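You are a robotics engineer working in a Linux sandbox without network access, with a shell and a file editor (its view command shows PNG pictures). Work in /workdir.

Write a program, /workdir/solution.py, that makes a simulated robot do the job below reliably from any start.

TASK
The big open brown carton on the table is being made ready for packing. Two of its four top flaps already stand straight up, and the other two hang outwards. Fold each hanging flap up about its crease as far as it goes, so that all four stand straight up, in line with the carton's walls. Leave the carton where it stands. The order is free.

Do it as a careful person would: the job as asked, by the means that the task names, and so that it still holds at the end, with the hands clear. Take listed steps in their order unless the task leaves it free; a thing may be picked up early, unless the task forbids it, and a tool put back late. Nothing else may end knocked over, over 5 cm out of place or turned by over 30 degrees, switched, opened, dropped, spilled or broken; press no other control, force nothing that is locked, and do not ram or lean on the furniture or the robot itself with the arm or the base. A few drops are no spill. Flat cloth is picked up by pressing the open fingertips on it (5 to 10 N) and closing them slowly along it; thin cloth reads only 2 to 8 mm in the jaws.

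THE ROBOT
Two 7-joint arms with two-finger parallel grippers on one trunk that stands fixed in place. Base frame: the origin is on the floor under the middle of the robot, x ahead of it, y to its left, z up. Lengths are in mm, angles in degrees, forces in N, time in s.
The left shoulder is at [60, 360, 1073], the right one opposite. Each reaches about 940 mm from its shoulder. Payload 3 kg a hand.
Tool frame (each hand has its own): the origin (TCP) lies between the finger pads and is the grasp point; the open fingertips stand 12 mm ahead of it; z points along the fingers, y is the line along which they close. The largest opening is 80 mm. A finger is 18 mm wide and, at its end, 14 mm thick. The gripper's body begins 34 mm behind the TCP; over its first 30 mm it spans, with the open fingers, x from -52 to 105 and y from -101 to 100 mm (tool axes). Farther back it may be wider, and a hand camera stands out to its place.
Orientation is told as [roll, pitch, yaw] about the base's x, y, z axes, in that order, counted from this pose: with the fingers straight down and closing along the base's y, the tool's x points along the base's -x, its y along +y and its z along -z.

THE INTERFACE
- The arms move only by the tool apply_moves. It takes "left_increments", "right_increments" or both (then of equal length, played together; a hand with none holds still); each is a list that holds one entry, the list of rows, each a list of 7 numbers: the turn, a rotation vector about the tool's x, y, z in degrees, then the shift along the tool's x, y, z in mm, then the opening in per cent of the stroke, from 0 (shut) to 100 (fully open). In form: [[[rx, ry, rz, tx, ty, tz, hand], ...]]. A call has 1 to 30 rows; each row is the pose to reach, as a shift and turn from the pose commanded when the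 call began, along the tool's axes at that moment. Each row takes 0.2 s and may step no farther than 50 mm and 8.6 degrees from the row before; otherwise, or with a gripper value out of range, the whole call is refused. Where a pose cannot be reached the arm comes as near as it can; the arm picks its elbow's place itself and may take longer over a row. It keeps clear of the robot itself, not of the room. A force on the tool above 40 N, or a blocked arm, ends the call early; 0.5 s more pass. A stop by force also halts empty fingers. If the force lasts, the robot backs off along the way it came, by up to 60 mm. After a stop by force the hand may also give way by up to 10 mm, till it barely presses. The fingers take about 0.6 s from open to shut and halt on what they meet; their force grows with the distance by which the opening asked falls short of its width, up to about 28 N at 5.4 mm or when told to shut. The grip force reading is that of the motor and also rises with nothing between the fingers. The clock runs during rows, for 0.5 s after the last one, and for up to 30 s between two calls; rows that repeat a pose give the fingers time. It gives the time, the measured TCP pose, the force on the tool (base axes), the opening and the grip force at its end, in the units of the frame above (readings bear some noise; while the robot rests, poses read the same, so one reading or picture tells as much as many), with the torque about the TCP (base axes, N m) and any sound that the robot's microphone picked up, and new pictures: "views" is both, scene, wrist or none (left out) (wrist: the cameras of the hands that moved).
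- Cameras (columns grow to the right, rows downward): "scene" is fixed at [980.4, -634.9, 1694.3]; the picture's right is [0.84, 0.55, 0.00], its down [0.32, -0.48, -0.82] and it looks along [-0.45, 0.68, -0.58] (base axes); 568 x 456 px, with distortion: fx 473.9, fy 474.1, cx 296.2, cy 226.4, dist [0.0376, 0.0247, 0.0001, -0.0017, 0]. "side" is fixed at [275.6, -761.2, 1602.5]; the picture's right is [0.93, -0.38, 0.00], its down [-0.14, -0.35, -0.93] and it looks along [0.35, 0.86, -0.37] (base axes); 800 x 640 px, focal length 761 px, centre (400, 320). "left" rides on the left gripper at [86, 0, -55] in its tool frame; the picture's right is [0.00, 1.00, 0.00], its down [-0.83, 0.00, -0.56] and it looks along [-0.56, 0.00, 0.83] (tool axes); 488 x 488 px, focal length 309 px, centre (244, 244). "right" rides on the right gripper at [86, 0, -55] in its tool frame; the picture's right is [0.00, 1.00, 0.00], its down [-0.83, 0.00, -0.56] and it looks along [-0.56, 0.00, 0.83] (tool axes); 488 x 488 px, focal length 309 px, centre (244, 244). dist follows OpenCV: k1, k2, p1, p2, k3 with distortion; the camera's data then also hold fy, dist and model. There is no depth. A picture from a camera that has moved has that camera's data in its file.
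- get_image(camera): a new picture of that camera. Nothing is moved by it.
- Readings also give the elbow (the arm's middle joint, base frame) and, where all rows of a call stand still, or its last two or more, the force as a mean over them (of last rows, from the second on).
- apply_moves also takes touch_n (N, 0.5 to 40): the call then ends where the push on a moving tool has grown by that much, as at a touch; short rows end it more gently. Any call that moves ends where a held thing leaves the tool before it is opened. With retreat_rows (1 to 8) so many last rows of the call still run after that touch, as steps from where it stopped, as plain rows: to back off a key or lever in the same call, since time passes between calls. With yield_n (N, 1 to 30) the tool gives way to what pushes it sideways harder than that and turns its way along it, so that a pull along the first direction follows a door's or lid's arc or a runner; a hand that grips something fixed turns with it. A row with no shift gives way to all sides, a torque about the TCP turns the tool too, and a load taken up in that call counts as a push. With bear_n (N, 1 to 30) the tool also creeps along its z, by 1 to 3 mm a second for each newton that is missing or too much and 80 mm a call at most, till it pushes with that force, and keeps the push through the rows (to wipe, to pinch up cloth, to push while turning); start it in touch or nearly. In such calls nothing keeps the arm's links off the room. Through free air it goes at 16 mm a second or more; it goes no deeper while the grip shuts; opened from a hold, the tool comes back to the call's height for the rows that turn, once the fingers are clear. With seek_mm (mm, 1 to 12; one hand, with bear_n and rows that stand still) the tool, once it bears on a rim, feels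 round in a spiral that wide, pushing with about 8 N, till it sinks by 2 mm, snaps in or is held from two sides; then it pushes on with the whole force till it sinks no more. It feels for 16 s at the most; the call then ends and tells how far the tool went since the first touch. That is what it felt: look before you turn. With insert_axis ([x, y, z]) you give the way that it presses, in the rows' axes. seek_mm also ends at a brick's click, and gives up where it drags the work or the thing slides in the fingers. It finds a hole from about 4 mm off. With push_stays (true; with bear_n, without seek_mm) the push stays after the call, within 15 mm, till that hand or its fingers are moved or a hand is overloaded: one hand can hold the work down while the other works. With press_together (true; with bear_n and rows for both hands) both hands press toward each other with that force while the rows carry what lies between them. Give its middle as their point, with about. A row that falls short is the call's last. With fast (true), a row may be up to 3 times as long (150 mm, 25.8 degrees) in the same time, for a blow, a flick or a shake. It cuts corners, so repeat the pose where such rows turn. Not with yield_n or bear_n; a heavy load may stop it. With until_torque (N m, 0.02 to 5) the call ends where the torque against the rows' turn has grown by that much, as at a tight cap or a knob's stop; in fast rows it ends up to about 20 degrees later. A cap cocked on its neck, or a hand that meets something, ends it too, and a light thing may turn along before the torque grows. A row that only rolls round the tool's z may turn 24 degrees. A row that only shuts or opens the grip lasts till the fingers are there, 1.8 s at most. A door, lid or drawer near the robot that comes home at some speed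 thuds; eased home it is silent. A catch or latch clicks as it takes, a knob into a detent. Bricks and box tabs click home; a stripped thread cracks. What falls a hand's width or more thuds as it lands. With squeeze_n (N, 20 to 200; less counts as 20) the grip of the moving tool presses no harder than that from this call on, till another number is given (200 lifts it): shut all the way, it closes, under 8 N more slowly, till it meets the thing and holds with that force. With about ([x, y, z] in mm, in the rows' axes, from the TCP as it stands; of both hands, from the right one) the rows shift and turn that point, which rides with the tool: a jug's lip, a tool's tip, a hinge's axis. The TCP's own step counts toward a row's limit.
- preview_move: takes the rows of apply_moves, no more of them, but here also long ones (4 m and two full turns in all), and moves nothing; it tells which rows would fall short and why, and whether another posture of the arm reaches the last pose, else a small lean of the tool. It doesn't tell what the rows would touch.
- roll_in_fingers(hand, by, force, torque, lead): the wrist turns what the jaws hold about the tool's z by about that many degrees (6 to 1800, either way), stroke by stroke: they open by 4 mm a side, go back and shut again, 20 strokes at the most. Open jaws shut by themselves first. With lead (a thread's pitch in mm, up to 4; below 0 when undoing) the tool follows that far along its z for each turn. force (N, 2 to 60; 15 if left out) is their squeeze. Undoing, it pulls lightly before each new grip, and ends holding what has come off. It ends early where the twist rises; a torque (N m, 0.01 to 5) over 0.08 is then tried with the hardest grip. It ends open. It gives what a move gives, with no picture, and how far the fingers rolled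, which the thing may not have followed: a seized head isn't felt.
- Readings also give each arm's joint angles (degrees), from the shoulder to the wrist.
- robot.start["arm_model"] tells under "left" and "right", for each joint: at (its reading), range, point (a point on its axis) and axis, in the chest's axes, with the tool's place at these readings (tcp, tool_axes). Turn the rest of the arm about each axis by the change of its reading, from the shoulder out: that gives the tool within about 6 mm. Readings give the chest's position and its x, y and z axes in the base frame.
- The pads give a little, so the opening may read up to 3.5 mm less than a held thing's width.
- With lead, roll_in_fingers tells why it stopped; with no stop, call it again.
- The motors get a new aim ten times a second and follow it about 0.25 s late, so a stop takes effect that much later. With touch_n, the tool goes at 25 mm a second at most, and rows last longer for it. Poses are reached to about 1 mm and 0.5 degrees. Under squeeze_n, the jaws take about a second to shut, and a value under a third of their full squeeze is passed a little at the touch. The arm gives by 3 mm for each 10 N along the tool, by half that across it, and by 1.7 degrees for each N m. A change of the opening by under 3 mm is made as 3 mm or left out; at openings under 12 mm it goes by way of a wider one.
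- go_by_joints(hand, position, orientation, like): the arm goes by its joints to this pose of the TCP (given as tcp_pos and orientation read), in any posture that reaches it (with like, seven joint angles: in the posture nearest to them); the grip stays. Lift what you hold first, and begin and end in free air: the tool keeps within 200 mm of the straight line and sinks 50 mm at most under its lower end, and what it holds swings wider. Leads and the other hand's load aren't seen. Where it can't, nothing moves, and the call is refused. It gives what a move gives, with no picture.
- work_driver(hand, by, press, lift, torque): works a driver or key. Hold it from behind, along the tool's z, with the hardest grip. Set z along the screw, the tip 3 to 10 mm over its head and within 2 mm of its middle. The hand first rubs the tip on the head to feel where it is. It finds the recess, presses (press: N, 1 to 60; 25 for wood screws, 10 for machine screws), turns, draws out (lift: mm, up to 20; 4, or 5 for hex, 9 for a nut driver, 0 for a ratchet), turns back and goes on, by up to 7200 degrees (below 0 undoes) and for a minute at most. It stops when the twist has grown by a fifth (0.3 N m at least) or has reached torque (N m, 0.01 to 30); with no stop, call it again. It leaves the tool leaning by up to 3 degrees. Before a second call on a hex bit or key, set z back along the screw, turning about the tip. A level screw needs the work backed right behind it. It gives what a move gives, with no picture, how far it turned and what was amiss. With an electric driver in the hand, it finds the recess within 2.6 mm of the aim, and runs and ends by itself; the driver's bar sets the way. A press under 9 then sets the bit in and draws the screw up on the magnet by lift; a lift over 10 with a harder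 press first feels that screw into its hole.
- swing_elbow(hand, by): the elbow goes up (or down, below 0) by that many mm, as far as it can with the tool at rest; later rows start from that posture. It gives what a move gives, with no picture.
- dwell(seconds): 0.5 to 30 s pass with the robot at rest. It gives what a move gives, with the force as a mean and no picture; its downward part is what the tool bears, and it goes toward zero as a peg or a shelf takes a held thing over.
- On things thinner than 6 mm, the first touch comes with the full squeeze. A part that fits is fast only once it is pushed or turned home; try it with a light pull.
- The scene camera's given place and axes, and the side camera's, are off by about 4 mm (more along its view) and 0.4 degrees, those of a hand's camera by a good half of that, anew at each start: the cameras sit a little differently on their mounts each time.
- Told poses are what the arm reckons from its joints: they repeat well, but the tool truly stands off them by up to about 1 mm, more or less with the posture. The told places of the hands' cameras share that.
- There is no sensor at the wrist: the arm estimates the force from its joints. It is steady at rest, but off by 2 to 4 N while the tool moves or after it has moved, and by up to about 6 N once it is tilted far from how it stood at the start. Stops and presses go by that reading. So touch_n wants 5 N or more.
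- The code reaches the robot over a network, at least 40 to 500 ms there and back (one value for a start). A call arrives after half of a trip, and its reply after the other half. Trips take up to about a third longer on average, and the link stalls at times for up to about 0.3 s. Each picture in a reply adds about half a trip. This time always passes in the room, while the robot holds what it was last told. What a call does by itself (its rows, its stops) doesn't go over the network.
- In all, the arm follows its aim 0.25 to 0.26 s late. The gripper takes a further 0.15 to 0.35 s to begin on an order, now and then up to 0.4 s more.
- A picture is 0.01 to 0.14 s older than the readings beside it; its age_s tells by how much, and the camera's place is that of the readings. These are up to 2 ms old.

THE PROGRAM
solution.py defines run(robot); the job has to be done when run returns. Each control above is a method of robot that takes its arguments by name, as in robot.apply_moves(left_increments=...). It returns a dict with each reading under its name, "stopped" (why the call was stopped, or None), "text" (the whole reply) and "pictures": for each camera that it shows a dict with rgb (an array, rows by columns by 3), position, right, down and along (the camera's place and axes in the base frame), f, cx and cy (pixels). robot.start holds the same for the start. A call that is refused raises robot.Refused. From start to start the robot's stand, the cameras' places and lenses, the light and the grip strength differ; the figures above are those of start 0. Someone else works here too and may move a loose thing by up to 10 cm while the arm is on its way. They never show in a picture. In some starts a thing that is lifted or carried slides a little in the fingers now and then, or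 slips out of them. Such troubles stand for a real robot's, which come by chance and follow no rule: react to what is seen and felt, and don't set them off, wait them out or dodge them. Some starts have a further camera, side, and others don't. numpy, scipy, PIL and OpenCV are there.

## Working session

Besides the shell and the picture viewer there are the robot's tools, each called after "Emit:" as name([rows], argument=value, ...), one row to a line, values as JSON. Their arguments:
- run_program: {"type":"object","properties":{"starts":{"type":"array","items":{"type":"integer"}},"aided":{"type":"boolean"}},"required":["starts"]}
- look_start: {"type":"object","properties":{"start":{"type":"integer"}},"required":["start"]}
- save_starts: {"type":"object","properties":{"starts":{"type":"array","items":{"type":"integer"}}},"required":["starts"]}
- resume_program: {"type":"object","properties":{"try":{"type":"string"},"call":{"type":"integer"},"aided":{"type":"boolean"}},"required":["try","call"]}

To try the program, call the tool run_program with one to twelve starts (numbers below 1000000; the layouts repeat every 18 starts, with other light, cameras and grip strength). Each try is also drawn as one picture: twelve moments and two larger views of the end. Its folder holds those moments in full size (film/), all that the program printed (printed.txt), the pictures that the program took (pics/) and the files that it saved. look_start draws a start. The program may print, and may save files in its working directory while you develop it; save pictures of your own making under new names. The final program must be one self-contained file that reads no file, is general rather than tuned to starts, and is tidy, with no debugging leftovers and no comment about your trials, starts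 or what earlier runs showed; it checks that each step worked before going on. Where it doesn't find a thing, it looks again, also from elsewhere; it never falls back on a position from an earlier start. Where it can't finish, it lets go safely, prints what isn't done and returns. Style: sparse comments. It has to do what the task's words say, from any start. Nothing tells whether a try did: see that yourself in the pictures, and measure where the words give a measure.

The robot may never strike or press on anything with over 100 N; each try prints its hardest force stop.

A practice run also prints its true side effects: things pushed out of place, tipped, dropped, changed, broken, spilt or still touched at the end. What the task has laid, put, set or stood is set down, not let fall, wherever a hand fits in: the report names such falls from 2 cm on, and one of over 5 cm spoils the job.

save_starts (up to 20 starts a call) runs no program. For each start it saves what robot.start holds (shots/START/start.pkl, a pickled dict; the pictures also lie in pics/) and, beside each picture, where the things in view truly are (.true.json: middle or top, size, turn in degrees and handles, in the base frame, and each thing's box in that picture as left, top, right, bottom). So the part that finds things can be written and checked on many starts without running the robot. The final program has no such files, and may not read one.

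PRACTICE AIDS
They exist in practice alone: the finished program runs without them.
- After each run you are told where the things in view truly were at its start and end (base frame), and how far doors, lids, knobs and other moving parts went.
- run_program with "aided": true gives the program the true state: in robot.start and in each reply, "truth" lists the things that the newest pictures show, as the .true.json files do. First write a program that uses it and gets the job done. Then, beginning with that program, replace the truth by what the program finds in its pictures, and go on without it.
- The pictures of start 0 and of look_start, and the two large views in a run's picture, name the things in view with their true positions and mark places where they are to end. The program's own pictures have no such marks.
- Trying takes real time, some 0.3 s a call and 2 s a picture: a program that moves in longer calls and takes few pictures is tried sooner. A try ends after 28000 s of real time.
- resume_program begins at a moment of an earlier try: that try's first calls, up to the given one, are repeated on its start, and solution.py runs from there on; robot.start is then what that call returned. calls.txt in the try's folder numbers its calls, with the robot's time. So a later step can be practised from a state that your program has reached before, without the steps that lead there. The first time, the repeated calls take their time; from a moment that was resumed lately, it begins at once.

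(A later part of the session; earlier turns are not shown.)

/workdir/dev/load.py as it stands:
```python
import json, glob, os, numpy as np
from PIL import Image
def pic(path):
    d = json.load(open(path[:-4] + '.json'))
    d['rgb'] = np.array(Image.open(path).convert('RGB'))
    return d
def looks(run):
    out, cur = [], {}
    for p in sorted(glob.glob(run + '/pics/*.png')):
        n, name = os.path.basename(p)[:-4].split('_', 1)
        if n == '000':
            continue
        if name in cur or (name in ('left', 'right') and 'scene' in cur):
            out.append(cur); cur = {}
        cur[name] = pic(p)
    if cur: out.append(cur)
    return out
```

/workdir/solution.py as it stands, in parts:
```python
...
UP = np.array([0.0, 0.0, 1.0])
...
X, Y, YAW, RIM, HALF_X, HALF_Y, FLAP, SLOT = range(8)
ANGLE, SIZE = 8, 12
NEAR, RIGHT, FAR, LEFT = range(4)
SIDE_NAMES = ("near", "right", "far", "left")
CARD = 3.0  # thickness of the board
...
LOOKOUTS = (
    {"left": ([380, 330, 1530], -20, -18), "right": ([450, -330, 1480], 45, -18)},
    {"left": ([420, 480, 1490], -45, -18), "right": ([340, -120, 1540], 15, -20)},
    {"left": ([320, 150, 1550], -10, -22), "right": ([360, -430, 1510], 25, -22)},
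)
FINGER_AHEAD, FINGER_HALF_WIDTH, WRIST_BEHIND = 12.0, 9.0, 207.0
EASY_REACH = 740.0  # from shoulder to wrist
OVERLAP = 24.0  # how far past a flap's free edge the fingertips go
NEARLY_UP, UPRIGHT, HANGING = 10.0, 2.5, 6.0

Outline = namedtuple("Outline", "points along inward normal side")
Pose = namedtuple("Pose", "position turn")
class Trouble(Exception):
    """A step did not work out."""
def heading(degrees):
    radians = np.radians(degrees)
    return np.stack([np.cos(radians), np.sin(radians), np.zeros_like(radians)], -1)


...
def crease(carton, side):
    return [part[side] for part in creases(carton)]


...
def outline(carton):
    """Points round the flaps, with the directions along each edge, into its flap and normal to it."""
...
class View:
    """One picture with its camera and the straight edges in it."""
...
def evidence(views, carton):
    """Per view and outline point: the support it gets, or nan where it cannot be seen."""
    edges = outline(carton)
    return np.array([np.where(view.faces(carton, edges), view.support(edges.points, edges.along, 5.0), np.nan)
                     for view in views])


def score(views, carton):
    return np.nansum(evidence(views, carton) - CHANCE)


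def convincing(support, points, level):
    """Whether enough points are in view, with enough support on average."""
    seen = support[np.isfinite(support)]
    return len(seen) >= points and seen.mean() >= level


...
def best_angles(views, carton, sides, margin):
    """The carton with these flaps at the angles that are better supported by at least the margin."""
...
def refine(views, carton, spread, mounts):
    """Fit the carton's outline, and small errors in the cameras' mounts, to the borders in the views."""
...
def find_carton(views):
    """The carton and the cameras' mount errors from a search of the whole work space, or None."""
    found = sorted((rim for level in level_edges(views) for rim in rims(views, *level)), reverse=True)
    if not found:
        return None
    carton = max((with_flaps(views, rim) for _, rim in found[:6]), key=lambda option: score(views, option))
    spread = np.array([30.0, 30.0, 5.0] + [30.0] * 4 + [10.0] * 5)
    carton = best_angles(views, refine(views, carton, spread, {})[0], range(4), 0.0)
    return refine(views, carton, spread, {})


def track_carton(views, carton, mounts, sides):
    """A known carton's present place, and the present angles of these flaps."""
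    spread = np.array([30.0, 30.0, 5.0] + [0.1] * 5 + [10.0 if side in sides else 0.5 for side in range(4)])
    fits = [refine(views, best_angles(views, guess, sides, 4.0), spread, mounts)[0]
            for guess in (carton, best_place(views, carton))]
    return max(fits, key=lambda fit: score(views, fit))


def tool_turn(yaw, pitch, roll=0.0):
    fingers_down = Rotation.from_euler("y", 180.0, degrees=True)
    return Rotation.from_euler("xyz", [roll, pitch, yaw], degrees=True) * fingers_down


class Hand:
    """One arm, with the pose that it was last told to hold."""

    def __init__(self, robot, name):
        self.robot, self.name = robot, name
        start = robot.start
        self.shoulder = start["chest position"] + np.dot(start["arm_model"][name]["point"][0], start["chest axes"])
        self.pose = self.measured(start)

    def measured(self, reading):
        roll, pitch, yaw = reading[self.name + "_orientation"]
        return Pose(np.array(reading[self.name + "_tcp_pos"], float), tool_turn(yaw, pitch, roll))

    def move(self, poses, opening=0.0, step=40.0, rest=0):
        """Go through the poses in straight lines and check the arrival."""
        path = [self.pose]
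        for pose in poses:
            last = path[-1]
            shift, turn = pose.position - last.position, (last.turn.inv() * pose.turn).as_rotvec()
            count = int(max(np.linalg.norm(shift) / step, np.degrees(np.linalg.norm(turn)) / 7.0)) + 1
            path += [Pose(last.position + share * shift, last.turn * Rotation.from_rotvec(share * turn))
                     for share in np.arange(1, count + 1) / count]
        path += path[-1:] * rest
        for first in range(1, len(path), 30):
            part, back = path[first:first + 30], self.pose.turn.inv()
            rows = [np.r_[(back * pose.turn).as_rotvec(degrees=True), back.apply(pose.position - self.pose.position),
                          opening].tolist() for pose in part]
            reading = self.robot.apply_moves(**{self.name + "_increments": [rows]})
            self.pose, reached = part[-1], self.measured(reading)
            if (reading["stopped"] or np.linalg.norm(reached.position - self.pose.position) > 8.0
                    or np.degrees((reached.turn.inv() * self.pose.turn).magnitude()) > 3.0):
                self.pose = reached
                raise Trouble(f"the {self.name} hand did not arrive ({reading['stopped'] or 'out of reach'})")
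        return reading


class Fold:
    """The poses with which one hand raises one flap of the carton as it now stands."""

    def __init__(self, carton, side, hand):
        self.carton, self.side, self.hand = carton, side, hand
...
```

```bash
cd /workdir && nproc && cat > dev/t3.py <<'EOF'
import sys; sys.path[:0]=['/workdir','/workdir/dev']
from load import *
import solution as S, glob
from multiprocessing import Pool
import cv2; cv2.setNumThreads(1)
def one(r):
    L=looks(r); out=[]
    for drop in ((),('side',),('side','scene')):
        views=[S.View(n,p) for n,p in L[0].items() if n not in drop]
        c,m=S.find_carton(views)
        res=[]
        for side in range(4):
            A=np.arange(0,171,2.); sc=[]
            for a in A:
                o=c.copy(); o[S.ANGLE+side]=a; sc.append(S.score(views,o))
            sc=np.array(sc); k=np.argmax(np.where(A>6,sc,-1e9))
            res.append('%4d@%3d'%(sc[k]-sc[0],A[k]))
        out.append('%s %-18s %s | %s'%(r[-7:],drop,' '.join('%7.1f'%v for v in c),' '.join(res)))
    return '\n'.join(out)
if __name__=='__main__':
    with Pool(4) as p:
        for o in p.imap(one,sorted(glob.glob('runs/00[67]_*'))): print(o)
EOF
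OMP_NUM_THREADS=1 python dev/t3.py
```

```text
2
start18 ()                   850.5    98.0    -0.1  1129.2   256.4   237.3   191.9    12.6   125.1   124.6     0.3    -1.9 |  101@124   65@126  -24@  8  -10@ 24
start18 ('side',)            847.7    97.4    -0.1  1130.4   255.0   236.4   191.2    12.1   124.8   124.6     0.7    -1.6 |   65@124   37@122  -14@ 32   -3@ 18
start18 ('side', 'scene')    846.7    97.2    -0.2  1130.7   254.6   236.4   191.0    12.4   124.7   124.2     0.8    -1.8 |   61@124   29@124  -16@ 30   -3@ 18
start19 ()                   848.3   198.4    -0.0  1133.3   256.2   237.2   191.4    12.4   124.9   124.7     0.6    -1.0 |  101@124   93@124  -23@ 32  -25@  8
start19 ('side',)            848.6   198.3    -0.1  1132.7   256.5   237.3   191.7    12.6   125.0   124.8     0.7    -1.0 |   66@124   63@124  -10@ 32  -18@  8
start19 ('side', 'scene')    848.3   197.1    -0.2  1132.2   256.2   236.7   191.7    11.5   124.8   124.6     0.9    -0.5 |   48@124   51@124   -9@ 32   -8@ 32
start20 ()                   845.1   147.1     0.1  1136.0   256.3   237.8   191.6    12.8   125.4   124.7     0.4    -2.3 |   97@126   86@122  -20@  8  -12@ 12
start20 ('side',)            846.2   147.3     0.0  1134.7   257.0   238.2   192.0    12.7   125.5   124.2     0.7    -2.2 |   66@124   51@122  -14@ 32   -5@ 38
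start20 ('side', 'scene')    848.6   147.5    -0.0  1132.5   257.7   238.7   192.7    12.3   125.0   124.1     0.8   159.7 |   50@124   34@122  -14@  8    3@164
start21 ()                   848.4    99.4    -0.1  1133.8   256.0   236.6   190.9    12.3   125.1   124.5     1.6    -1.0 |   81@124   79@122  -14@ 26   -2@  8
start21 ('side',)            848.4    99.6    -0.0  1134.4   255.9   236.5   191.0    12.2   125.4   124.5     1.4    -1.2 |   72@126   45@122  -14@ 26   -3@  8
start21 ('side', 'scene')    848.8    99.4    -0.1  1134.0   256.2   237.1   191.3    12.6   125.3   124.5     1.0    -2.5 |   52@126   25@122  -14@ 26    0@ 18
start22 ()                   855.2   199.6    -0.1  1127.7   257.6   237.7   192.5    12.7   124.9   125.0    -0.1    -0.8 |  111@124  101@124  -17@  8  -24@  8
start22 ('side',)            855.9   198.5    -0.0  1127.4   257.8   237.5   192.1    11.9   124.7   124.8     1.0    -0.4 |   74@124   64@124   -9@  8  -20@  8
start22 ('side', 'scene')    857.7   198.7    -0.1  1126.6   258.2   237.5   192.7    11.6   124.6   124.8     0.9    -0.6 |   54@124   45@124   -8@ 30   -9@  8
start23 ()                   849.6   150.5     0.0  1131.8   256.4   237.6   191.5    12.8   125.3   125.3     0.3    -1.8 |  102@124   73@124  -18@  8   -8@ 10
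start23 ('side',)            848.8   150.5     0.0  1132.1   255.9   237.6   191.3    13.0   125.2   125.3     0.5    -1.3 |   68@124   49@124  -10@ 30   -2@164
start23 ('side', 'scene')    849.4   151.1     0.1  1130.5   256.0   237.5   191.7    12.6   125.0   124.1     0.8    -2.1 |   58@124   37@122   -9@ 30    0@164
start24 ()                   850.7    99.6     0.0  1133.3   256.6   237.1   191.8    12.6   125.2   125.0     0.3    -1.4 |  117@126   83@124  -16@  8   -7@  8
start24 ('side',)            850.7    99.2     0.0  1133.7   256.8   237.2   191.3    12.7   125.1   125.0     1.0    -1.3 |   79@126   47@126  -11@ 26   -3@  8
start24 ('side', 'scene')    850.9    99.6     0.0  1132.9   256.7   237.1   191.6    12.4   125.2   124.1     1.1    -2.2 |   59@124   30@124  -10@  8    1@  8
start25 ()                   851.8   201.9     0.0  1128.4   257.4   237.6   192.1    12.8   125.1   125.1     0.5    -0.9 |  106@124   97@124  -22@  8  -21@  8
start25 ('side',)            851.3   201.8     0.1  1128.7   257.0   237.1   191.9    12.7   125.1   124.9     0.2    -0.8 |   75@124   60@124   -8@ 34  -18@  8
start25 ('side', 'scene')    851.7   201.8     0.1  1127.2   256.9   236.9   191.9    12.1   124.6   124.7     0.4    -0.6 |   58@124   42@124  -11@ 32  -10@156
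start26 ()                   851.2   151.4     0.2  1130.7   256.9   237.5   191.1    12.9   125.4   125.0    26.3    -1.5 |   81@122   88@124    0@ 32   -6@ 10
start26 ('side',)            848.2   151.3     0.2  1131.6   255.9   236.6   190.8    12.6   125.4   124.6     0.5    -1.6 |   74@124   62@122  -11@  8    0@ 12
start26 ('side', 'scene')    850.1   151.6     0.2  1129.7   256.3   237.2   191.5    12.2   125.2   124.0     0.9    -1.5 |   57@124   44@122  -11@  8   -2@ 10
start27 ()                   847.4   101.5     0.1  1134.8   256.2   237.5   191.2    12.8   125.3   125.0     0.5    -1.2 |  111@126   77@122  -30@  8  -10@  8
start27 ('side',)            848.3   101.6     0.1  1134.3   256.7   237.9   191.4    13.1   125.4   124.9     0.7    -0.9 |   73@126   43@124  -16@ 32   -4@ 28
start27 ('side', 'scene')    846.2   101.7     0.2  1134.4   255.6   237.0   190.9    12.5   125.0   124.6     1.0    -2.1 |   49@126   27@122  -14@ 28    0@ 26
start28 ()                   846.1   199.5     0.1  1133.0   257.3   238.3   192.3    12.7   124.9   125.1     0.2    -1.0 |  106@124  104@124  -19@  8  -26@  8
start28 ('side',)            846.2   199.1     0.1  1133.3   257.4   238.3   191.8    12.8   124.8   124.9     1.2    -0.7 |   77@124   64@124  -12@  8  -17@ 30
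start28 ('side', 'scene')    848.5   199.2     0.1  1131.7   258.2   238.8   192.6    12.4   124.7   124.8     1.1    -0.5 |   52@124   40@124  -12@  8  -11@ 32
start29 ()                   850.6   146.8    -0.0  1133.7   257.1   238.2   192.0    12.7   125.4   124.8     0.7    -2.9 |   86@126   91@124   -9@  8   -1@ 20
start29 ('side',)            852.6   147.0    -0.0  1132.6   257.9   238.2   192.8    12.4   125.4   124.8     0.5    -1.9 |   58@124   56@124  -11@  8   -2@ 20
start29 ('side', 'scene')    852.9   147.7     0.0  1130.9   257.8   237.7   193.0    11.9   125.0   123.3     0.9    -1.6 |   53@124   37@122   -9@  8   -2@ 20
start30 ()                   850.8   202.8     0.1  1130.9   257.0   238.0   192.5    12.8   125.1   124.8     0.1    -1.0 |  107@126   97@124  -33@  8  -24@  8
start30 ('side',)            849.1   202.7     0.2  1132.1   256.2   238.0   191.8    13.0   125.3   124.9     0.5    -0.9 |   79@126   62@124  -11@ 30  -17@ 32
start30 ('side', 'scene')    851.3   202.7     0.2  1130.2   256.8   238.1   192.4    12.2   124.7   124.7     0.7    -0.6 |   51@126   45@124  -12@ 30   -9@ 30
start31 ()                   850.8   151.5     0.0  1131.8   257.5   238.3   191.8    13.1   125.2   124.9     1.1    -1.1 |   99@124   80@122   -9@  8  -20@ 14
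start31 ('side',)            848.3   150.9     0.0  1131.9   256.2   236.8   191.3    12.0   125.1   123.6     1.1    -0.1 |   66@124   47@122   -8@ 30   -7@164
start31 ('side', 'scene')    849.3   151.4     0.1  1130.7   256.4   237.2   192.0    11.9   125.2   123.5     0.9    -1.7 |   50@124   42@122   -8@  8    0@164
start32 ()                   848.1   150.6     0.1  1135.6   256.9   237.8   191.8    12.8   125.4   124.6     0.8    -1.3 |  111@126   97@122  -20@  8   -9@ 10
start32 ('side',)            850.0   151.0     0.2  1134.5   258.0   238.1   192.2    12.6   125.5   124.2     0.5    -1.1 |   77@126   59@122  -11@ 30   -5@ 20
start32 ('side', 'scene')    849.0   151.2     0.2  1134.0   257.3   237.8   192.2    12.2   125.4   123.3     0.9    -2.0 |   56@126   43@122  -11@ 28   -1@164
```

```bash
cd /workdir && python - <<'EOF'
s=open('dev/sol_v2.py').read()
s=s.replace('''    carton = best_angles(views, refine(views, carton, spread, {})[0], range(4), 0.0)
    return refine(views, carton, spread, {})
''','''    carton = refine(views, carton, spread, {})[0]
    # A standing flap that is seen from afar or edge-on fits other angles almost as well.
    for side in range(4):
        carton[ANGLE + side] = 0.0
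        carton = best_angles(views, carton, [side], 12.0)
    return refine(views, carton, spread, {})
''')
s=s.replace('''EASY_REACH = 740.0  # from shoulder to wrist
''','''EASY_REACH = (420.0, 740.0)  # from shoulder to wrist
ARM_GAP = 260.0  # from a wrist to the other arm's column
''')
s=s.replace("NEARLY_UP, UPRIGHT, HANGING = 10.0, 2.5, 6.0\n","NEARLY_UP, UPRIGHT = 10.0, 2.0\nATTEMPTS = 4\n")
s=s[:s.index('class Hand:')]+'''class Hand:
    """One arm, with the pose that it was last told to hold."""

    def __init__(self, robot, name):
        self.robot, self.name = robot, name
        self.other = "left" if name == "right" else "right"
        start = robot.start
        self.shoulder, self.other_shoulder = (
            start["chest position"] + np.dot(start["arm_model"][arm]["point"][0], start["chest axes"])
            for arm in (name, self.other))
        self.pose = self.measured(start)

    def measured(self, reading):
        roll, pitch, yaw = reading[self.name + "_orientation"]
        return Pose(np.array(reading[self.name + "_tcp_pos"], float), tool_turn(yaw, pitch, roll))

    def strain(self, pose):
        """How far the wrist would be out of easy reach, or too near the other arm."""
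        wrist = pose.position - pose.turn.apply([0.0, 0.0, WRIST_BEHIND])
        reach = np.linalg.norm(wrist - self.shoulder)
        gap = np.linalg.norm((wrist - self.other_shoulder)[:2])
        return max(0.0, EASY_REACH[0] - reach, reach - EASY_REACH[1], ARM_GAP - gap)

    def path(self, poses, step):
        path = [self.pose]
        for pose in poses:
            last = path[-1]
            shift, turn = pose.position - last.position, (last.turn.inv() * pose.turn).as_rotvec()
            count = int(max(np.linalg.norm(shift) / step, np.degrees(np.linalg.norm(turn)) / 7.0)) + 1
            path += [Pose(last.position + share * shift, last.turn * Rotation.from_rotvec(share * turn))
                     for share in np.arange(1, count + 1) / count]
        return path[1:]

    def increments(self, path, opening):
        back = self.pose.turn.inv()
        rows = [np.r_[(back * pose.turn).as_rotvec(degrees=True), back.apply(pose.position - self.pose.position),
                      opening].tolist() for pose in path]
        return {self.name + "_increments": [rows]}

    def can_follow(self, poses):
        path = self.path(poses, 40.0)
        reply = self.robot.preview_move(**self.increments(path[::-(len(path) // MOST_ROWS + 1)][::-1], 0.0))
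        open('dbg.txt', 'a').write(str(['PREV', self.name, list(reply), reply["text"]]) + '\\n')  # DBG
        return "would fall short" not in reply["text"]

    def move(self, poses, opening=0.0, step=40.0, rest=0):
        """Go through the poses in straight lines and check the arrival."""
        path = self.path(poses, step) + poses[-1:] * rest
        for first in range(0, len(path), MOST_ROWS):
            part = path[first:first + MOST_ROWS]
            reading = self.robot.apply_moves(**self.increments(part, opening))
            self.pose, reached = part[-1], self.measured(reading)
            if (reading["stopped"] or np.linalg.norm(reached.position - self.pose.position) > 8.0
                    or np.degrees((reached.turn.inv() * self.pose.turn).magnitude()) > 3.0):
                self.pose = reached
                raise Trouble(f"the {self.name} hand did not arrive ({reading['stopped'] or 'it fell short'})")
        return reading


class Fold:
    """The poses with which a hand raises a flap, touching it at an offset from its middle."""

    def __init__(self, carton, side, hand, offset):
        self.carton, self.side, self.hand, self.offset = carton.copy(), side, hand, offset
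        middle, self.outward, along, _ = crease(carton, side)
        self.pivot = middle + offset * along

    def on(self, carton):
        return Fold(carton, self.side, self.hand, self.offset)

    def touching(self, angle, below=0.0):
        """The fingers lie under the flap's edge while it is low, and push on its face once it is steep."""
        dip = np.interp(angle, [0.0, 75.0, 125.0, 170.0], [22.0, 15.0, 12.0, -20.0])
        radial, ahead = (self.outward * np.sin(turn) + UP * np.cos(turn) for turn in np.radians([angle, -90.0 - dip]))
        normal, above = (self.outward * np.cos(turn) - UP * np.sin(turn) for turn in np.radians([angle, -90.0 - dip]))
        tip = self.pivot + self.carton[FLAP] * radial + CARD / 2 * normal
        tip += OVERLAP * (ahead if angle > 90.0 - dip else -radial)
        yaw = self.carton[YAW] + 90.0 * self.side
        # At the near flap the hand works with its camera on top, which keeps the wrist off its limits.
        turn = tool_turn(yaw + 180.0, 90.0 - dip) if self.side == NEAR else tool_turn(yaw, dip - 90.0)
        return Pose(tip - FINGER_AHEAD * ahead - (FINGER_HALF_WIDTH + below) * above, turn)

    def sweep(self):
        """From under the flap along its arc until it is nearly upright."""
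        first = max(self.carton[ANGLE + self.side], NEARLY_UP + 4.0)
        return [self.touching(first, below=18.0),
                *(self.touching(angle) for angle in np.r_[np.arange(first, NEARLY_UP, -5.0), NEARLY_UP])]

    def way_out(self, pose):
        """From this pose back beyond the flap's swing, and then up above the rim."""
        short = self.carton[FLAP] + 45.0 - (pose.position - self.pivot) @ self.outward
        clear = pose.position + max(short, 0.0) * self.outward
        return [Pose(clear, pose.turn), Pose(np.r_[clear[:2], max(clear[2], self.carton[RIM] + 70.0)], pose.turn)]

    def way_in(self):
        return self.way_out(self.sweep()[0])[::-1]

    def lookout(self):
        """Above the carton's near corner on this hand's side, facing its middle."""
        sign = 1.0 if self.hand.name == "left" else -1.0
        offset = (-(self.carton[HALF_X] + 145.0) * heading(self.carton[YAW]) + (self.carton[FLAP] + 145.0) * UP
                  + sign * (self.carton[HALF_Y] + 190.0) * heading(self.carton[YAW] + 90.0))
        yaw = np.degrees(np.arctan2(-offset[1], -offset[0]))
        return Pose(self.carton[[X, Y, RIM]] + offset, tool_turn(yaw, -18.0))

    def working_poses(self):
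        return [*self.way_in(), *self.sweep(), self.touching(-4.0)]


class Job:
    def __init__(self, robot):
        self.robot = robot
        self.hands = {name: Hand(robot, name) for name in ("left", "right")}
        self.fixed_cameras = [name for name in robot.start["pictures"] if name not in self.hands]
        self.carton, self.mounts = None, {}

    def look(self, hands, sides=()):
        """Update the carton, and the angles of these flaps, if new pictures show them clearly."""
        names = [*hands, *self.fixed_cameras]
        views = [View(name, self.robot.get_image(camera=name)["pictures"][name]) for name in names]
        if self.carton is None:
            fit = find_carton(views)
        else:
            fit = track_carton(views, self.carton, self.mounts, sides), self.mounts
        if fit is None:
            return False
        support, flaps = evidence(views, fit[0]), outline(fit[0]).side
        open('dbg.txt', 'a').write(str(['LOOK', names, list(sides), np.round(fit[0], 1).tolist(), np.round(np.nanmean(support, 1), 2).tolist(), round(float(np.nanmean(support[:len(hands)])), 2), [(int(np.isfinite(support[:, flaps == s]).sum()), round(float(np.nanmean(support[:, flaps == s])), 2)) for s in range(4)]]) + '\\n')  # DBG
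        if not (convincing(support[:len(hands)], 40 * len(hands), 0.5)
                and all(convincing(support[:, flaps == side], 16, 0.35) for side in sides)):
            return False
        self.carton, self.mounts = fit
        return True

    def survey(self, sides=()):
        for lookouts in LOOKOUTS:
            for name, (position, yaw, pitch) in lookouts.items():
                self.hands[name].move([Pose(np.array(position, float), tool_turn(yaw, pitch))], opening=100.0)
            if self.look(self.hands, sides):
                return
        raise Trouble("the carton was not seen clearly")

    def watch(self, fold, sides=()):
        """Check with the idle hand's camera that the carton is still in place; return the fold brought up to date."""
        if not self.look([fold.hand.other], sides):
            raise Trouble("the carton was lost from sight")
        fresh = fold.on(self.carton)
        if np.linalg.norm(fresh.pivot - fold.pivot) > 15.0:
            raise Trouble("the carton has moved")
        return fresh

    def plan(self, side, tried):
        """A fold that the arm can follow: at ease, near the flap's middle and unlike those tried before."""
        options = []
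        offsets = np.linspace(-1.0, 1.0, 17) * (crease(self.carton, side)[3] - 35.0)
        for hand, offset in itertools.product(self.hands.values(), offsets):
            fold = Fold(self.carton, side, hand, offset)
            strain = max(hand.strain(pose) for pose in fold.working_poses())
            repeats = sum(other.hand is hand and abs(other.offset - offset) < 10.0 for other in tried)
            if strain < 100.0:
                options.append((abs(offset) + 5.0 * strain + 100.0 * repeats, fold))
        for _, fold in sorted(options, key=lambda option: option[0]):
            if fold.hand.can_follow([fold.lookout(), *fold.working_poses()]):
                open('dbg.txt', 'a').write(str(['PLAN', side, fold.hand.name, round(float(fold.offset)), np.round(fold.pivot).tolist(), round(float(_))]) + '\\n')  # DBG
                return fold
        return None

    def lift(self, fold):
        for pose in fold.way_in():
            fold.hand.move([pose], step=35.0)
            fresh = self.watch(fold)
        fold.hand.move(fresh.sweep(), step=20.0)
        self.carton[ANGLE + fold.side] = NEARLY_UP
        fresh = self.watch(fresh, [fold.side])
        if self.carton[ANGLE + fold.side] > NEARLY_UP + 5.0:
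            raise Trouble("the flap did not follow the fingers")
        return fresh

    def ease_home(self, fold):
        """Push on in small steps till the stop resists: a few newtons more would slide an empty carton."""
        hand, home = fold.hand, fold.touching(0.0)
        loads = []
        for short in np.arange(15.0, -12.1, -1.5):
            reading = hand.move([Pose(home.position + short * fold.outward, home.turn)], step=8.0, rest=3)
            force = np.array(reading.get(hand.name + "_mean force", reading[hand.name + "_wrist_force"]))
            lag = hand.measured(reading).position - hand.pose.position
            loads.append((force + 1.5 * lag) @ fold.outward)
            open('dbg.txt', 'a').write(str(['STEP', fold.side, float(short), round(float(force @ fold.outward), 2), round(float(np.array(reading[hand.name + "_wrist_force"]) @ fold.outward), 2), round(float(lag @ fold.outward), 2), hand.name + "_mean force" in reading]) + '\\n')  # DBG
            if len(loads) > 3 and min(loads[-2:]) > np.median(loads[:-2]) + 2.5:
                break
        self.carton[ANGLE + fold.side] = 0.0

    def attempt(self, fold):
        """One go at a flap; it ends with the hand clear and the flap's angle measured anew."""
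        hand = fold.hand
        hand.move([fold.lookout()], opening=100.0)
        try:
            self.ease_home(self.lift(fold))
        except (Trouble, self.robot.Refused) as trouble:
            print(f"{SIDE_NAMES[fold.side]} flap: {trouble}")
        fold = fold.on(self.carton)
        hand.move(fold.way_out(hand.pose), step=30.0)
        hand.move([fold.lookout()], opening=100.0)
        if not self.look(self.hands, [fold.side]):
            self.survey([fold.side])

    def raise_flap(self, side):
        """Tell whether the flap was seen upright in the end."""
        tried = []
        for _ in range(ATTEMPTS):
            fold = self.plan(side, tried)
            if fold is None:
                print(f"{SIDE_NAMES[side]} flap: no arm can reach it")
                break
            self.attempt(fold)
            if self.carton[ANGLE + side] < UPRIGHT:
                return True
            tried.append(fold)
        return False


def run(robot):
    job = Job(robot)
    undone = None
    try:
        job.survey()
        undone = [side for side in (RIGHT, LEFT, NEAR, FAR) if job.carton[ANGLE + side] > NEARLY_UP]
        for side in list(undone):
            if job.raise_flap(side):
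                undone.remove(side)
    except (Trouble, robot.Refused) as trouble:
        print(f"Stopped: {trouble}")
    if undone is None:
        print("Not done: no flap was folded up.")
    elif undone:
        print("Not done: not seen upright:", ", ".join(SIDE_NAMES[side] + " flap" for side in undone))
    else:
        print("All four flaps stand upright.")
'''
s=s.replace("ATTEMPTS = 4\n","ATTEMPTS = 4\nMOST_ROWS = 30\n")
open('solution.py','w').write(s)
EOF
python - <<'EOF'
import sys,time; sys.path[:0]=['/workdir','/workdir/dev']
import solution as S, pickle, numpy as np, os
os.chdir('/tmp')
class R:
    start=pickle.load(open('/workdir/shots/0/start.pkl','rb'))
    def preview_move(self,**k):
        rows=np.array(list(k.values())[0][0]); print(len(rows), np.round(np.linalg.norm(rows[:,:3],axis=1)).max())
        return {'text':''}
j=S.Job(R())
for h,(p,y,pi) in S.LOOKOUTS[0].items(): j.hands[h].pose=S.Pose(np.array(p,float),S.tool_turn(y,pi))
for x,y in ((850,100),(850,150),(850,200),(950,300),(750,0),(750,300),(950,0),(850,-150)):
    j.carton=np.array([x,y,0,1131,257,237,192,12.5,125,125,125,125.])
    for side in range(4):
        t=time.time(); f=j.plan(side,[])
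        print((x,y),S.SIDE_NAMES[side], None if f is None else (f.hand.name,round(f.offset),f.pivot.round(), round(max(f.hand.strain(p) for p in f.working_poses()))), round(time.time()-t,2))
EOF
```

```text
29 150.0
(850, 100) near ('right', 0, array([ 593.,  100., 1131.]), 0) 0.12
24 74.0
(850, 100) right ('right', -131, array([ 719., -137., 1131.]), 0) 0.13
(850, 100) far None 0.1
26 90.0
(850, 100) left ('left', 210, array([ 641.,  337., 1131.]), 0) 0.12
30 150.0
(850, 150) near ('right', 47, array([ 593.,  103., 1131.]), 0) 0.13
24 74.0
(850, 150) right ('right', -131, array([ 719.,  -87., 1131.]), 0) 0.13
(850, 150) far None 0.12
27 90.0
(850, 150) left ('left', 210, array([ 641.,  387., 1131.]), 24) 0.12
20 150.0
(850, 200) near ('right', 95, array([ 593.,  105., 1131.]), 0) 0.13
25 74.0
(850, 200) right ('right', -131, array([ 719.,  -37., 1131.]), 0) 0.13
(850, 200) far None 0.12
27 90.0
(850, 200) left ('left', 210, array([ 641.,  437., 1131.]), 56) 0.13
21 150.0
(950, 300) near ('right', 142, array([ 693.,  158., 1131.]), 1) 0.12
26 74.0
(950, 300) right ('right', -210, array([ 740.,   63., 1131.]), 37) 0.13
(950, 300) far None 0.12
(950, 300) left None 0.11
21 167.0
(750, 0) near ('left', 71, array([ 493.,  -71., 1131.]), 0) 0.13
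26 74.0
(750, 0) right ('right', -52, array([ 698., -237., 1131.]), 0) 0.12
(750, 0) far None 0.11
26 90.0
(750, 0) left ('left', 52, array([ 698.,  237., 1131.]), 0) 0.12
21 150.0
(750, 300) near ('right', 190, array([ 493.,  111., 1131.]), 11) 0.13
27 74.0
(750, 300) right ('right', -52, array([ 698.,   63., 1131.]), 0) 0.11
(750, 300) far None 0.12
29 90.0
(750, 300) left ('left', 210, array([ 541.,  537., 1131.]), 60) 0.12
21 167.0
(950, 0) near ('left', 24, array([ 693.,  -24., 1131.]), 0) 0.13
25 74.0
(950, 0) right ('right', -210, array([ 740., -237., 1131.]), 29) 0.13
(950, 0) far None 0.12
26 90.0
(950, 0) left ('left', 210, array([ 741.,  237., 1131.]), 30) 0.13
21 167.0
(850, -150) near ('left', -47, array([ 593., -103., 1131.]), 0) 0.13
27 74.0
(850, -150) right ('right', -210, array([ 640., -387., 1131.]), 24) 0.11
(850, -150) far None 0.12
25 90.0
(850, -150) left ('left', 131, array([ 719.,   87., 1131.]), 0) 0.13
```

Emit:
run_program(starts=[25,26,33,34,35,36])

```text
start 25: the program ran to its end; ended at 105 s after 70 calls; force stops 0; side effects: none; picture: runs/009_start25/film.png
truly, at the start (base frame, mm): big carton right flap middle [513.0, 200.0, 1076.0], turned to 125.3 degrees (shut 0.0, open 172.0); big carton back flap middle [850.0, -117.0, 1076.0], turned to 125.3 degrees (shut 0.0, open 172.0)
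truly, at the end (base frame, mm): big carton right flap middle [594.0, 201.0, 1228.0], turned to -0.0 degrees (shut 0.0, open 172.0); big carton back flap middle [850.0, -35.0, 1228.0], turned to -0.0 degrees (shut 0.0, open 172.0)
truly, parts that move: big carton right flap turns from 0 (shut) to 172 (open) degrees: 125.3 at the start, -0 to 125.9 on the way, -0 at the end; big carton back flap turns from 0 (shut) to 172 (open) degrees: 125.3 at the start, -0 to 125.3 on the way, -0 at the end; big carton front flap turns from 0 (shut) to 172 (open) degrees: -0 at the start, -0 to -0 on the way, -0 at the end
All four flaps stand upright.

start 26: the program ran to its end; ended at 103 s after 69 calls; force stops 0; side effects: none; picture: runs/009_start26/film.png
truly, at the start (base frame, mm): big carton right flap middle [513.0, 150.0, 1076.0], turned to 125.3 degrees (shut 0.0, open 172.0); big carton back flap middle [850.0, -167.0, 1076.0], turned to 125.3 degrees (shut 0.0, open 172.0); big carton front flap middle [850.0, 386.0, 1228.0], turned to -0.0 degrees (shut 0.0, open 172.0)
truly, at the end (base frame, mm): big carton right flap middle [594.0, 151.0, 1228.0], turned to -0.0 degrees (shut 0.0, open 172.0); big carton back flap middle [850.0, -86.0, 1228.0], turned to -0.0 degrees (shut 0.0, open 172.0)
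truly, parts that move: big carton right flap turns from 0 (shut) to 172 (open) degrees: 125.3 at the start, -0 to 125.9 on the way, -0 at the end; big carton back flap turns from 0 (shut) to 172 (open) degrees: 125.3 at the start, -0 to 125.3 on the way, -0 at the end; big carton front flap turns from 0 (shut) to 172 (open) degrees: -0 at the start, -0 to -0 on the way, -0 at the end
All four flaps stand upright.

start 33: the program ran to its end; ended at 108 s after 72 calls; force stops 0; side effects: none; picture: runs/009_start33/film.png
truly, at the start (base frame, mm): big carton right flap middle [513.0, 150.0, 1076.0], turned to 125.3 degrees (shut 0.0, open 172.0); big carton back flap middle [850.0, -167.0, 1076.0], turned to 125.3 degrees (shut 0.0, open 172.0)
truly, at the end (base frame, mm): big carton right flap middle [595.0, 150.0, 1228.0], turned to -0.0 degrees (shut 0.0, open 172.0); big carton back flap middle [851.0, -86.0, 1228.0], turned to -0.0 degrees (shut 0.0, open 172.0)
truly, parts that move: big carton right flap turns from 0 (shut) to 172 (open) degrees: 125.3 at the start, 0 to 125.9 on the way, -0 at the end; big carton back flap turns from 0 (shut) to 172 (open) degrees: 125.3 at the start, 0 to 125.3 on the way, -0 at the end; big carton front flap turns from 0 (shut) to 172 (open) degrees: -0 at the start, -0 to -0 on the way, -0 at the end
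All four flaps stand upright.

start 34: the program ran to its end; ended at 116 s after 73 calls; force stops 0; side effects: none; picture: runs/009_start34/film.png
truly, at the start (base frame, mm): big carton right flap middle [513.0, 150.0, 1076.0], turned to 125.3 degrees (shut 0.0, open 172.0); big carton back flap middle [850.0, -167.0, 1076.0], turned to 125.3 degrees (shut 0.0, open 172.0)
truly, at the end (base frame, mm): big carton right flap middle [594.0, 152.0, 1228.0], turned to -0.0 degrees (shut 0.0, open 172.0); big carton back flap middle [849.0, -85.0, 1228.0], turned to -0.0 degrees (shut 0.0, open 172.0)
truly, parts that move: big carton right flap turns from 0 (shut) to 172 (open) degrees: 125.3 at the start, -0 to 125.9 on the way, -0 at the end; big carton back flap turns from 0 (shut) to 172 (open) degrees: 125.3 at the start, -0 to 125.3 on the way, -0 at the end; big carton front flap turns from 0 (shut) to 172 (open) degrees: -0 at the start, -0 to -0 on the way, -0 at the end
All four flaps stand upright.

start 35: the program ran to its end; ended at 112 s after 73 calls; force stops 0; side effects: none; picture: runs/009_start35/film.png
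truly, at the start (base frame, mm): big carton right flap middle [513.0, 150.0, 1076.0], turned to 125.3 degrees (shut 0.0, open 172.0); big carton back flap middle [850.0, -167.0, 1076.0], turned to 125.3 degrees (shut 0.0, open 172.0)
truly, at the end (base frame, mm): big carton right flap middle [595.0, 150.0, 1228.0], turned to -0.0 degrees (shut 0.0, open 172.0); big carton back flap middle [851.0, -86.0, 1228.0], turned to -0.0 degrees (shut 0.0, open 172.0)
truly, parts that move: big carton right flap turns from 0 (shut) to 172 (open) degrees: 125.3 at the start, -0 to 125.9 on the way, -0 at the end; big carton back flap turns from 0 (shut) to 172 (open) degrees: 125.3 at the start, -0 to 125.3 on the way, -0 at the end; big carton front flap turns from 0 (shut) to 172 (open) degrees: -0 at the start, -0 to -0 on the way, -0 at the end
All four flaps stand upright.

start 36: the program ran to its end; ended at 119 s after 74 calls; force stops 0; side effects: none; picture: runs/009_start36/film.png
truly, at the start (base frame, mm): big carton right flap middle [513.0, 100.0, 1076.0], turned to 125.3 degrees (shut 0.0, open 172.0); big carton back flap middle [850.0, -217.0, 1076.0], turned to 125.3 degrees (shut 0.0, open 172.0)
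truly, at the end (base frame, mm): big carton right flap middle [595.0, 101.0, 1228.0], turned to -0.0 degrees (shut 0.0, open 172.0); big carton back flap middle [851.0, -136.0, 1228.0], turned to -0.0 degrees (shut 0.0, open 172.0)
truly, parts that move: big carton right flap turns from 0 (shut) to 172 (open) degrees: 125.3 at the start, -0 to 125.9 on the way, -0 at the end; big carton back flap turns from 0 (shut) to 172 (open) degrees: 125.3 at the start, 0 to 125.3 on the way, -0 at the end; big carton front flap turns from 0 (shut) to 172 (open) degrees: -0 at the start, -0 to -0 on the way, -0 at the end
All four flaps stand upright.
```

```bash
cd /workdir && cp solution.py dev/sol_v3.py && grep -h -E "PREV|PLAN" runs/009_*/dbg.txt | cut -c1-260; for r in runs/009_*; do grep -m1 LOOK $r/dbg.txt | cut -c1-200; done
```

```text
['PREV', 'right', ['stopped', 'text', 'every row is in reach', 'pictures'], 'every row is in reach']
['PLAN', 1, 'right', -131, [721.0, -36.0, 1129.0], 131]
['PREV', 'right', ['stopped', 'text', 'every row is in reach', 'pictures'], 'every row is in reach']
['PLAN', 0, 'right', 95, [593.0, 110.0, 1129.0], 95]
['PREV', 'right', ['stopped', 'text', 'every row is in reach', 'pictures'], 'every row is in reach']
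['PLAN', 1, 'right', -131, [720.0, -86.0, 1131.0], 131]
['PREV', 'right', ['stopped', 'text', 'every row is in reach', 'pictures'], 'every row is in reach']
['PLAN', 0, 'right', 47, [593.0, 105.0, 1131.0], 47]
['PREV', 'right', ['stopped', 'text', 'every row is in reach', 'pictures'], 'every row is in reach']
['PLAN', 1, 'right', -130, [719.0, -89.0, 1131.0], 130]
['PREV', 'right', ['stopped', 'text', 'every row is in reach', 'pictures'], 'every row is in reach']
['PLAN', 0, 'right', 47, [593.0, 103.0, 1131.0], 47]
['PREV', 'right', ['stopped', 'text', 'every row is in reach', 'pictures'], 'every row is in reach']
['PLAN', 1, 'right', -131, [718.0, -88.0, 1133.0], 131]
['PREV', 'right', ['stopped', 'text', 'every row is in reach', 'pictures'], 'every row is in reach']
['PLAN', 0, 'right', 47, [591.0, 104.0, 1133.0], 47]
['PREV', 'right', ['stopped', 'text', 'every row is in reach', 'pictures'], 'every row is in reach']
['PLAN', 1, 'right', -130, [718.0, -90.0, 1135.0], 130]
['PREV', 'right', ['stopped', 'text', 'every row is in reach', 'pictures'], 'every row is in reach']
['PLAN', 0, 'right', 47, [592.0, 101.0, 1135.0], 47]
['PREV', 'right', ['stopped', 'text', 'every row is in reach', 'pictures'], 'every row is in reach']
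['PLAN', 1, 'right', -131, [718.0, -140.0, 1130.0], 131]
['PREV', 'right', ['stopped', 'text', 'every row is in reach', 'pictures'], 'every row is in reach']
['PLAN', 0, 'right', 0, [592.0, 98.0, 1130.0], 0]
['LOOK', ['left', 'right', 'scene', 'side'], [], [852.0, 202.0, 0.0, 1128.6, 257.5, 237.7, 192.1, 12.9, 125.1, 125.2, 0.6, -0.9], [0.9, 0.74, 0.91, 0.92], 0.81, [(191, 0.91), (145, 0.87), (133, 0.82),
['LOOK', ['left', 'right', 'scene', 'side'], [], [849.9, 151.4, 0.2, 1130.7, 256.6, 237.1, 191.6, 12.6, 125.5, 125.2, 0.3, -1.7], [0.94, 0.82, 0.9, 0.9], 0.87, [(144, 0.93), (133, 0.92), (83, 0.84), (
['LOOK', ['left', 'right', 'scene', 'side'], [], [849.0, 148.5, 0.0, 1130.6, 256.1, 237.5, 191.3, 12.7, 125.2, 125.1, 0.5, -1.9], [0.95, 0.87, 0.73, 0.93], 0.9, [(192, 0.92), (120, 0.94), (142, 0.83),
['LOOK', ['left', 'right', 'scene', 'side'], [], [848.1, 149.2, 0.1, 1132.6, 256.4, 237.2, 191.8, 12.2, 125.5, 124.7, 0.4, -1.3], [0.9, 0.76, 0.92, 0.86], 0.81, [(144, 0.88), (109, 0.86), (82, 0.84), 
['LOOK', ['left', 'right', 'scene', 'side'], [], [848.1, 147.1, 0.0, 1134.7, 255.7, 236.7, 191.7, 12.4, 125.3, 124.7, 0.3, -2.7], [0.88, 0.79, 0.87, 0.86], 0.82, [(181, 0.88), (143, 0.9), (124, 0.75),
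['LOOK', ['left', 'right', 'scene', 'side'], [], [849.1, 97.5, 0.0, 1130.1, 257.1, 238.0, 192.1, 12.7, 125.3, 124.5, 0.4, -1.6], [0.93, 0.85, 0.91, 0.9], 0.88, [(192, 0.94), (103, 0.88), (101, 0.85), 
```

```bash
cd /workdir && cat > dev/wrap.py <<'EOF'


def shove(job, side, offset, by):
    hand = job.hands["right"]
    back = hand.pose
    middle, outward, along, _ = crease(job.carton, side)
    spot = middle + offset * along - 45 * outward
    turn = tool_turn(0.0, 0.0)
    above = Pose(spot + [0, 0, 280], turn)
    low = Pose(spot + [0, 0, -12], turn)
    hand.move([above, low])
    far = Pose(low.position + (35 + by) * outward, turn)
    hand.move([far], step=6.0)
    near = Pose(far.position - 15 * outward, turn)
    hand.move([near, Pose(near.position + [0, 0, 290], turn)], step=20.0)
    hand.move([back], opening=100.0)


real_run = run


def run(robot):
    import sys
    kind = int(round(robot.start["left_tcp_pos"][0] * 10)) % 6
    robot.start["pictures"].pop("side", None)
    side, offset, by = [(NEAR, 150, 60), (RIGHT, -130, 80), (NEAR, 0, 90)][kind % 3]
    print("TEST", kind, "stale" if kind >= 3 else "fresh", side, offset, by)
    job = Job(robot)
    job.survey()
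    shove(job, side, offset, by)
    if kind >= 3:
        first = [True]
        survey = job.survey
        job.survey = lambda sides=(): None if first and first.pop() else survey(sides)
    else:
        job.carton, job.mounts = None, {}
    globals()["Job"] = lambda robot: job
    real_run(robot)
    print(np.round(job.carton, 1).tolist())
EOF
cat dev/sol_v3.py dev/wrap.py > solution.py
```

```text
(no output)
```

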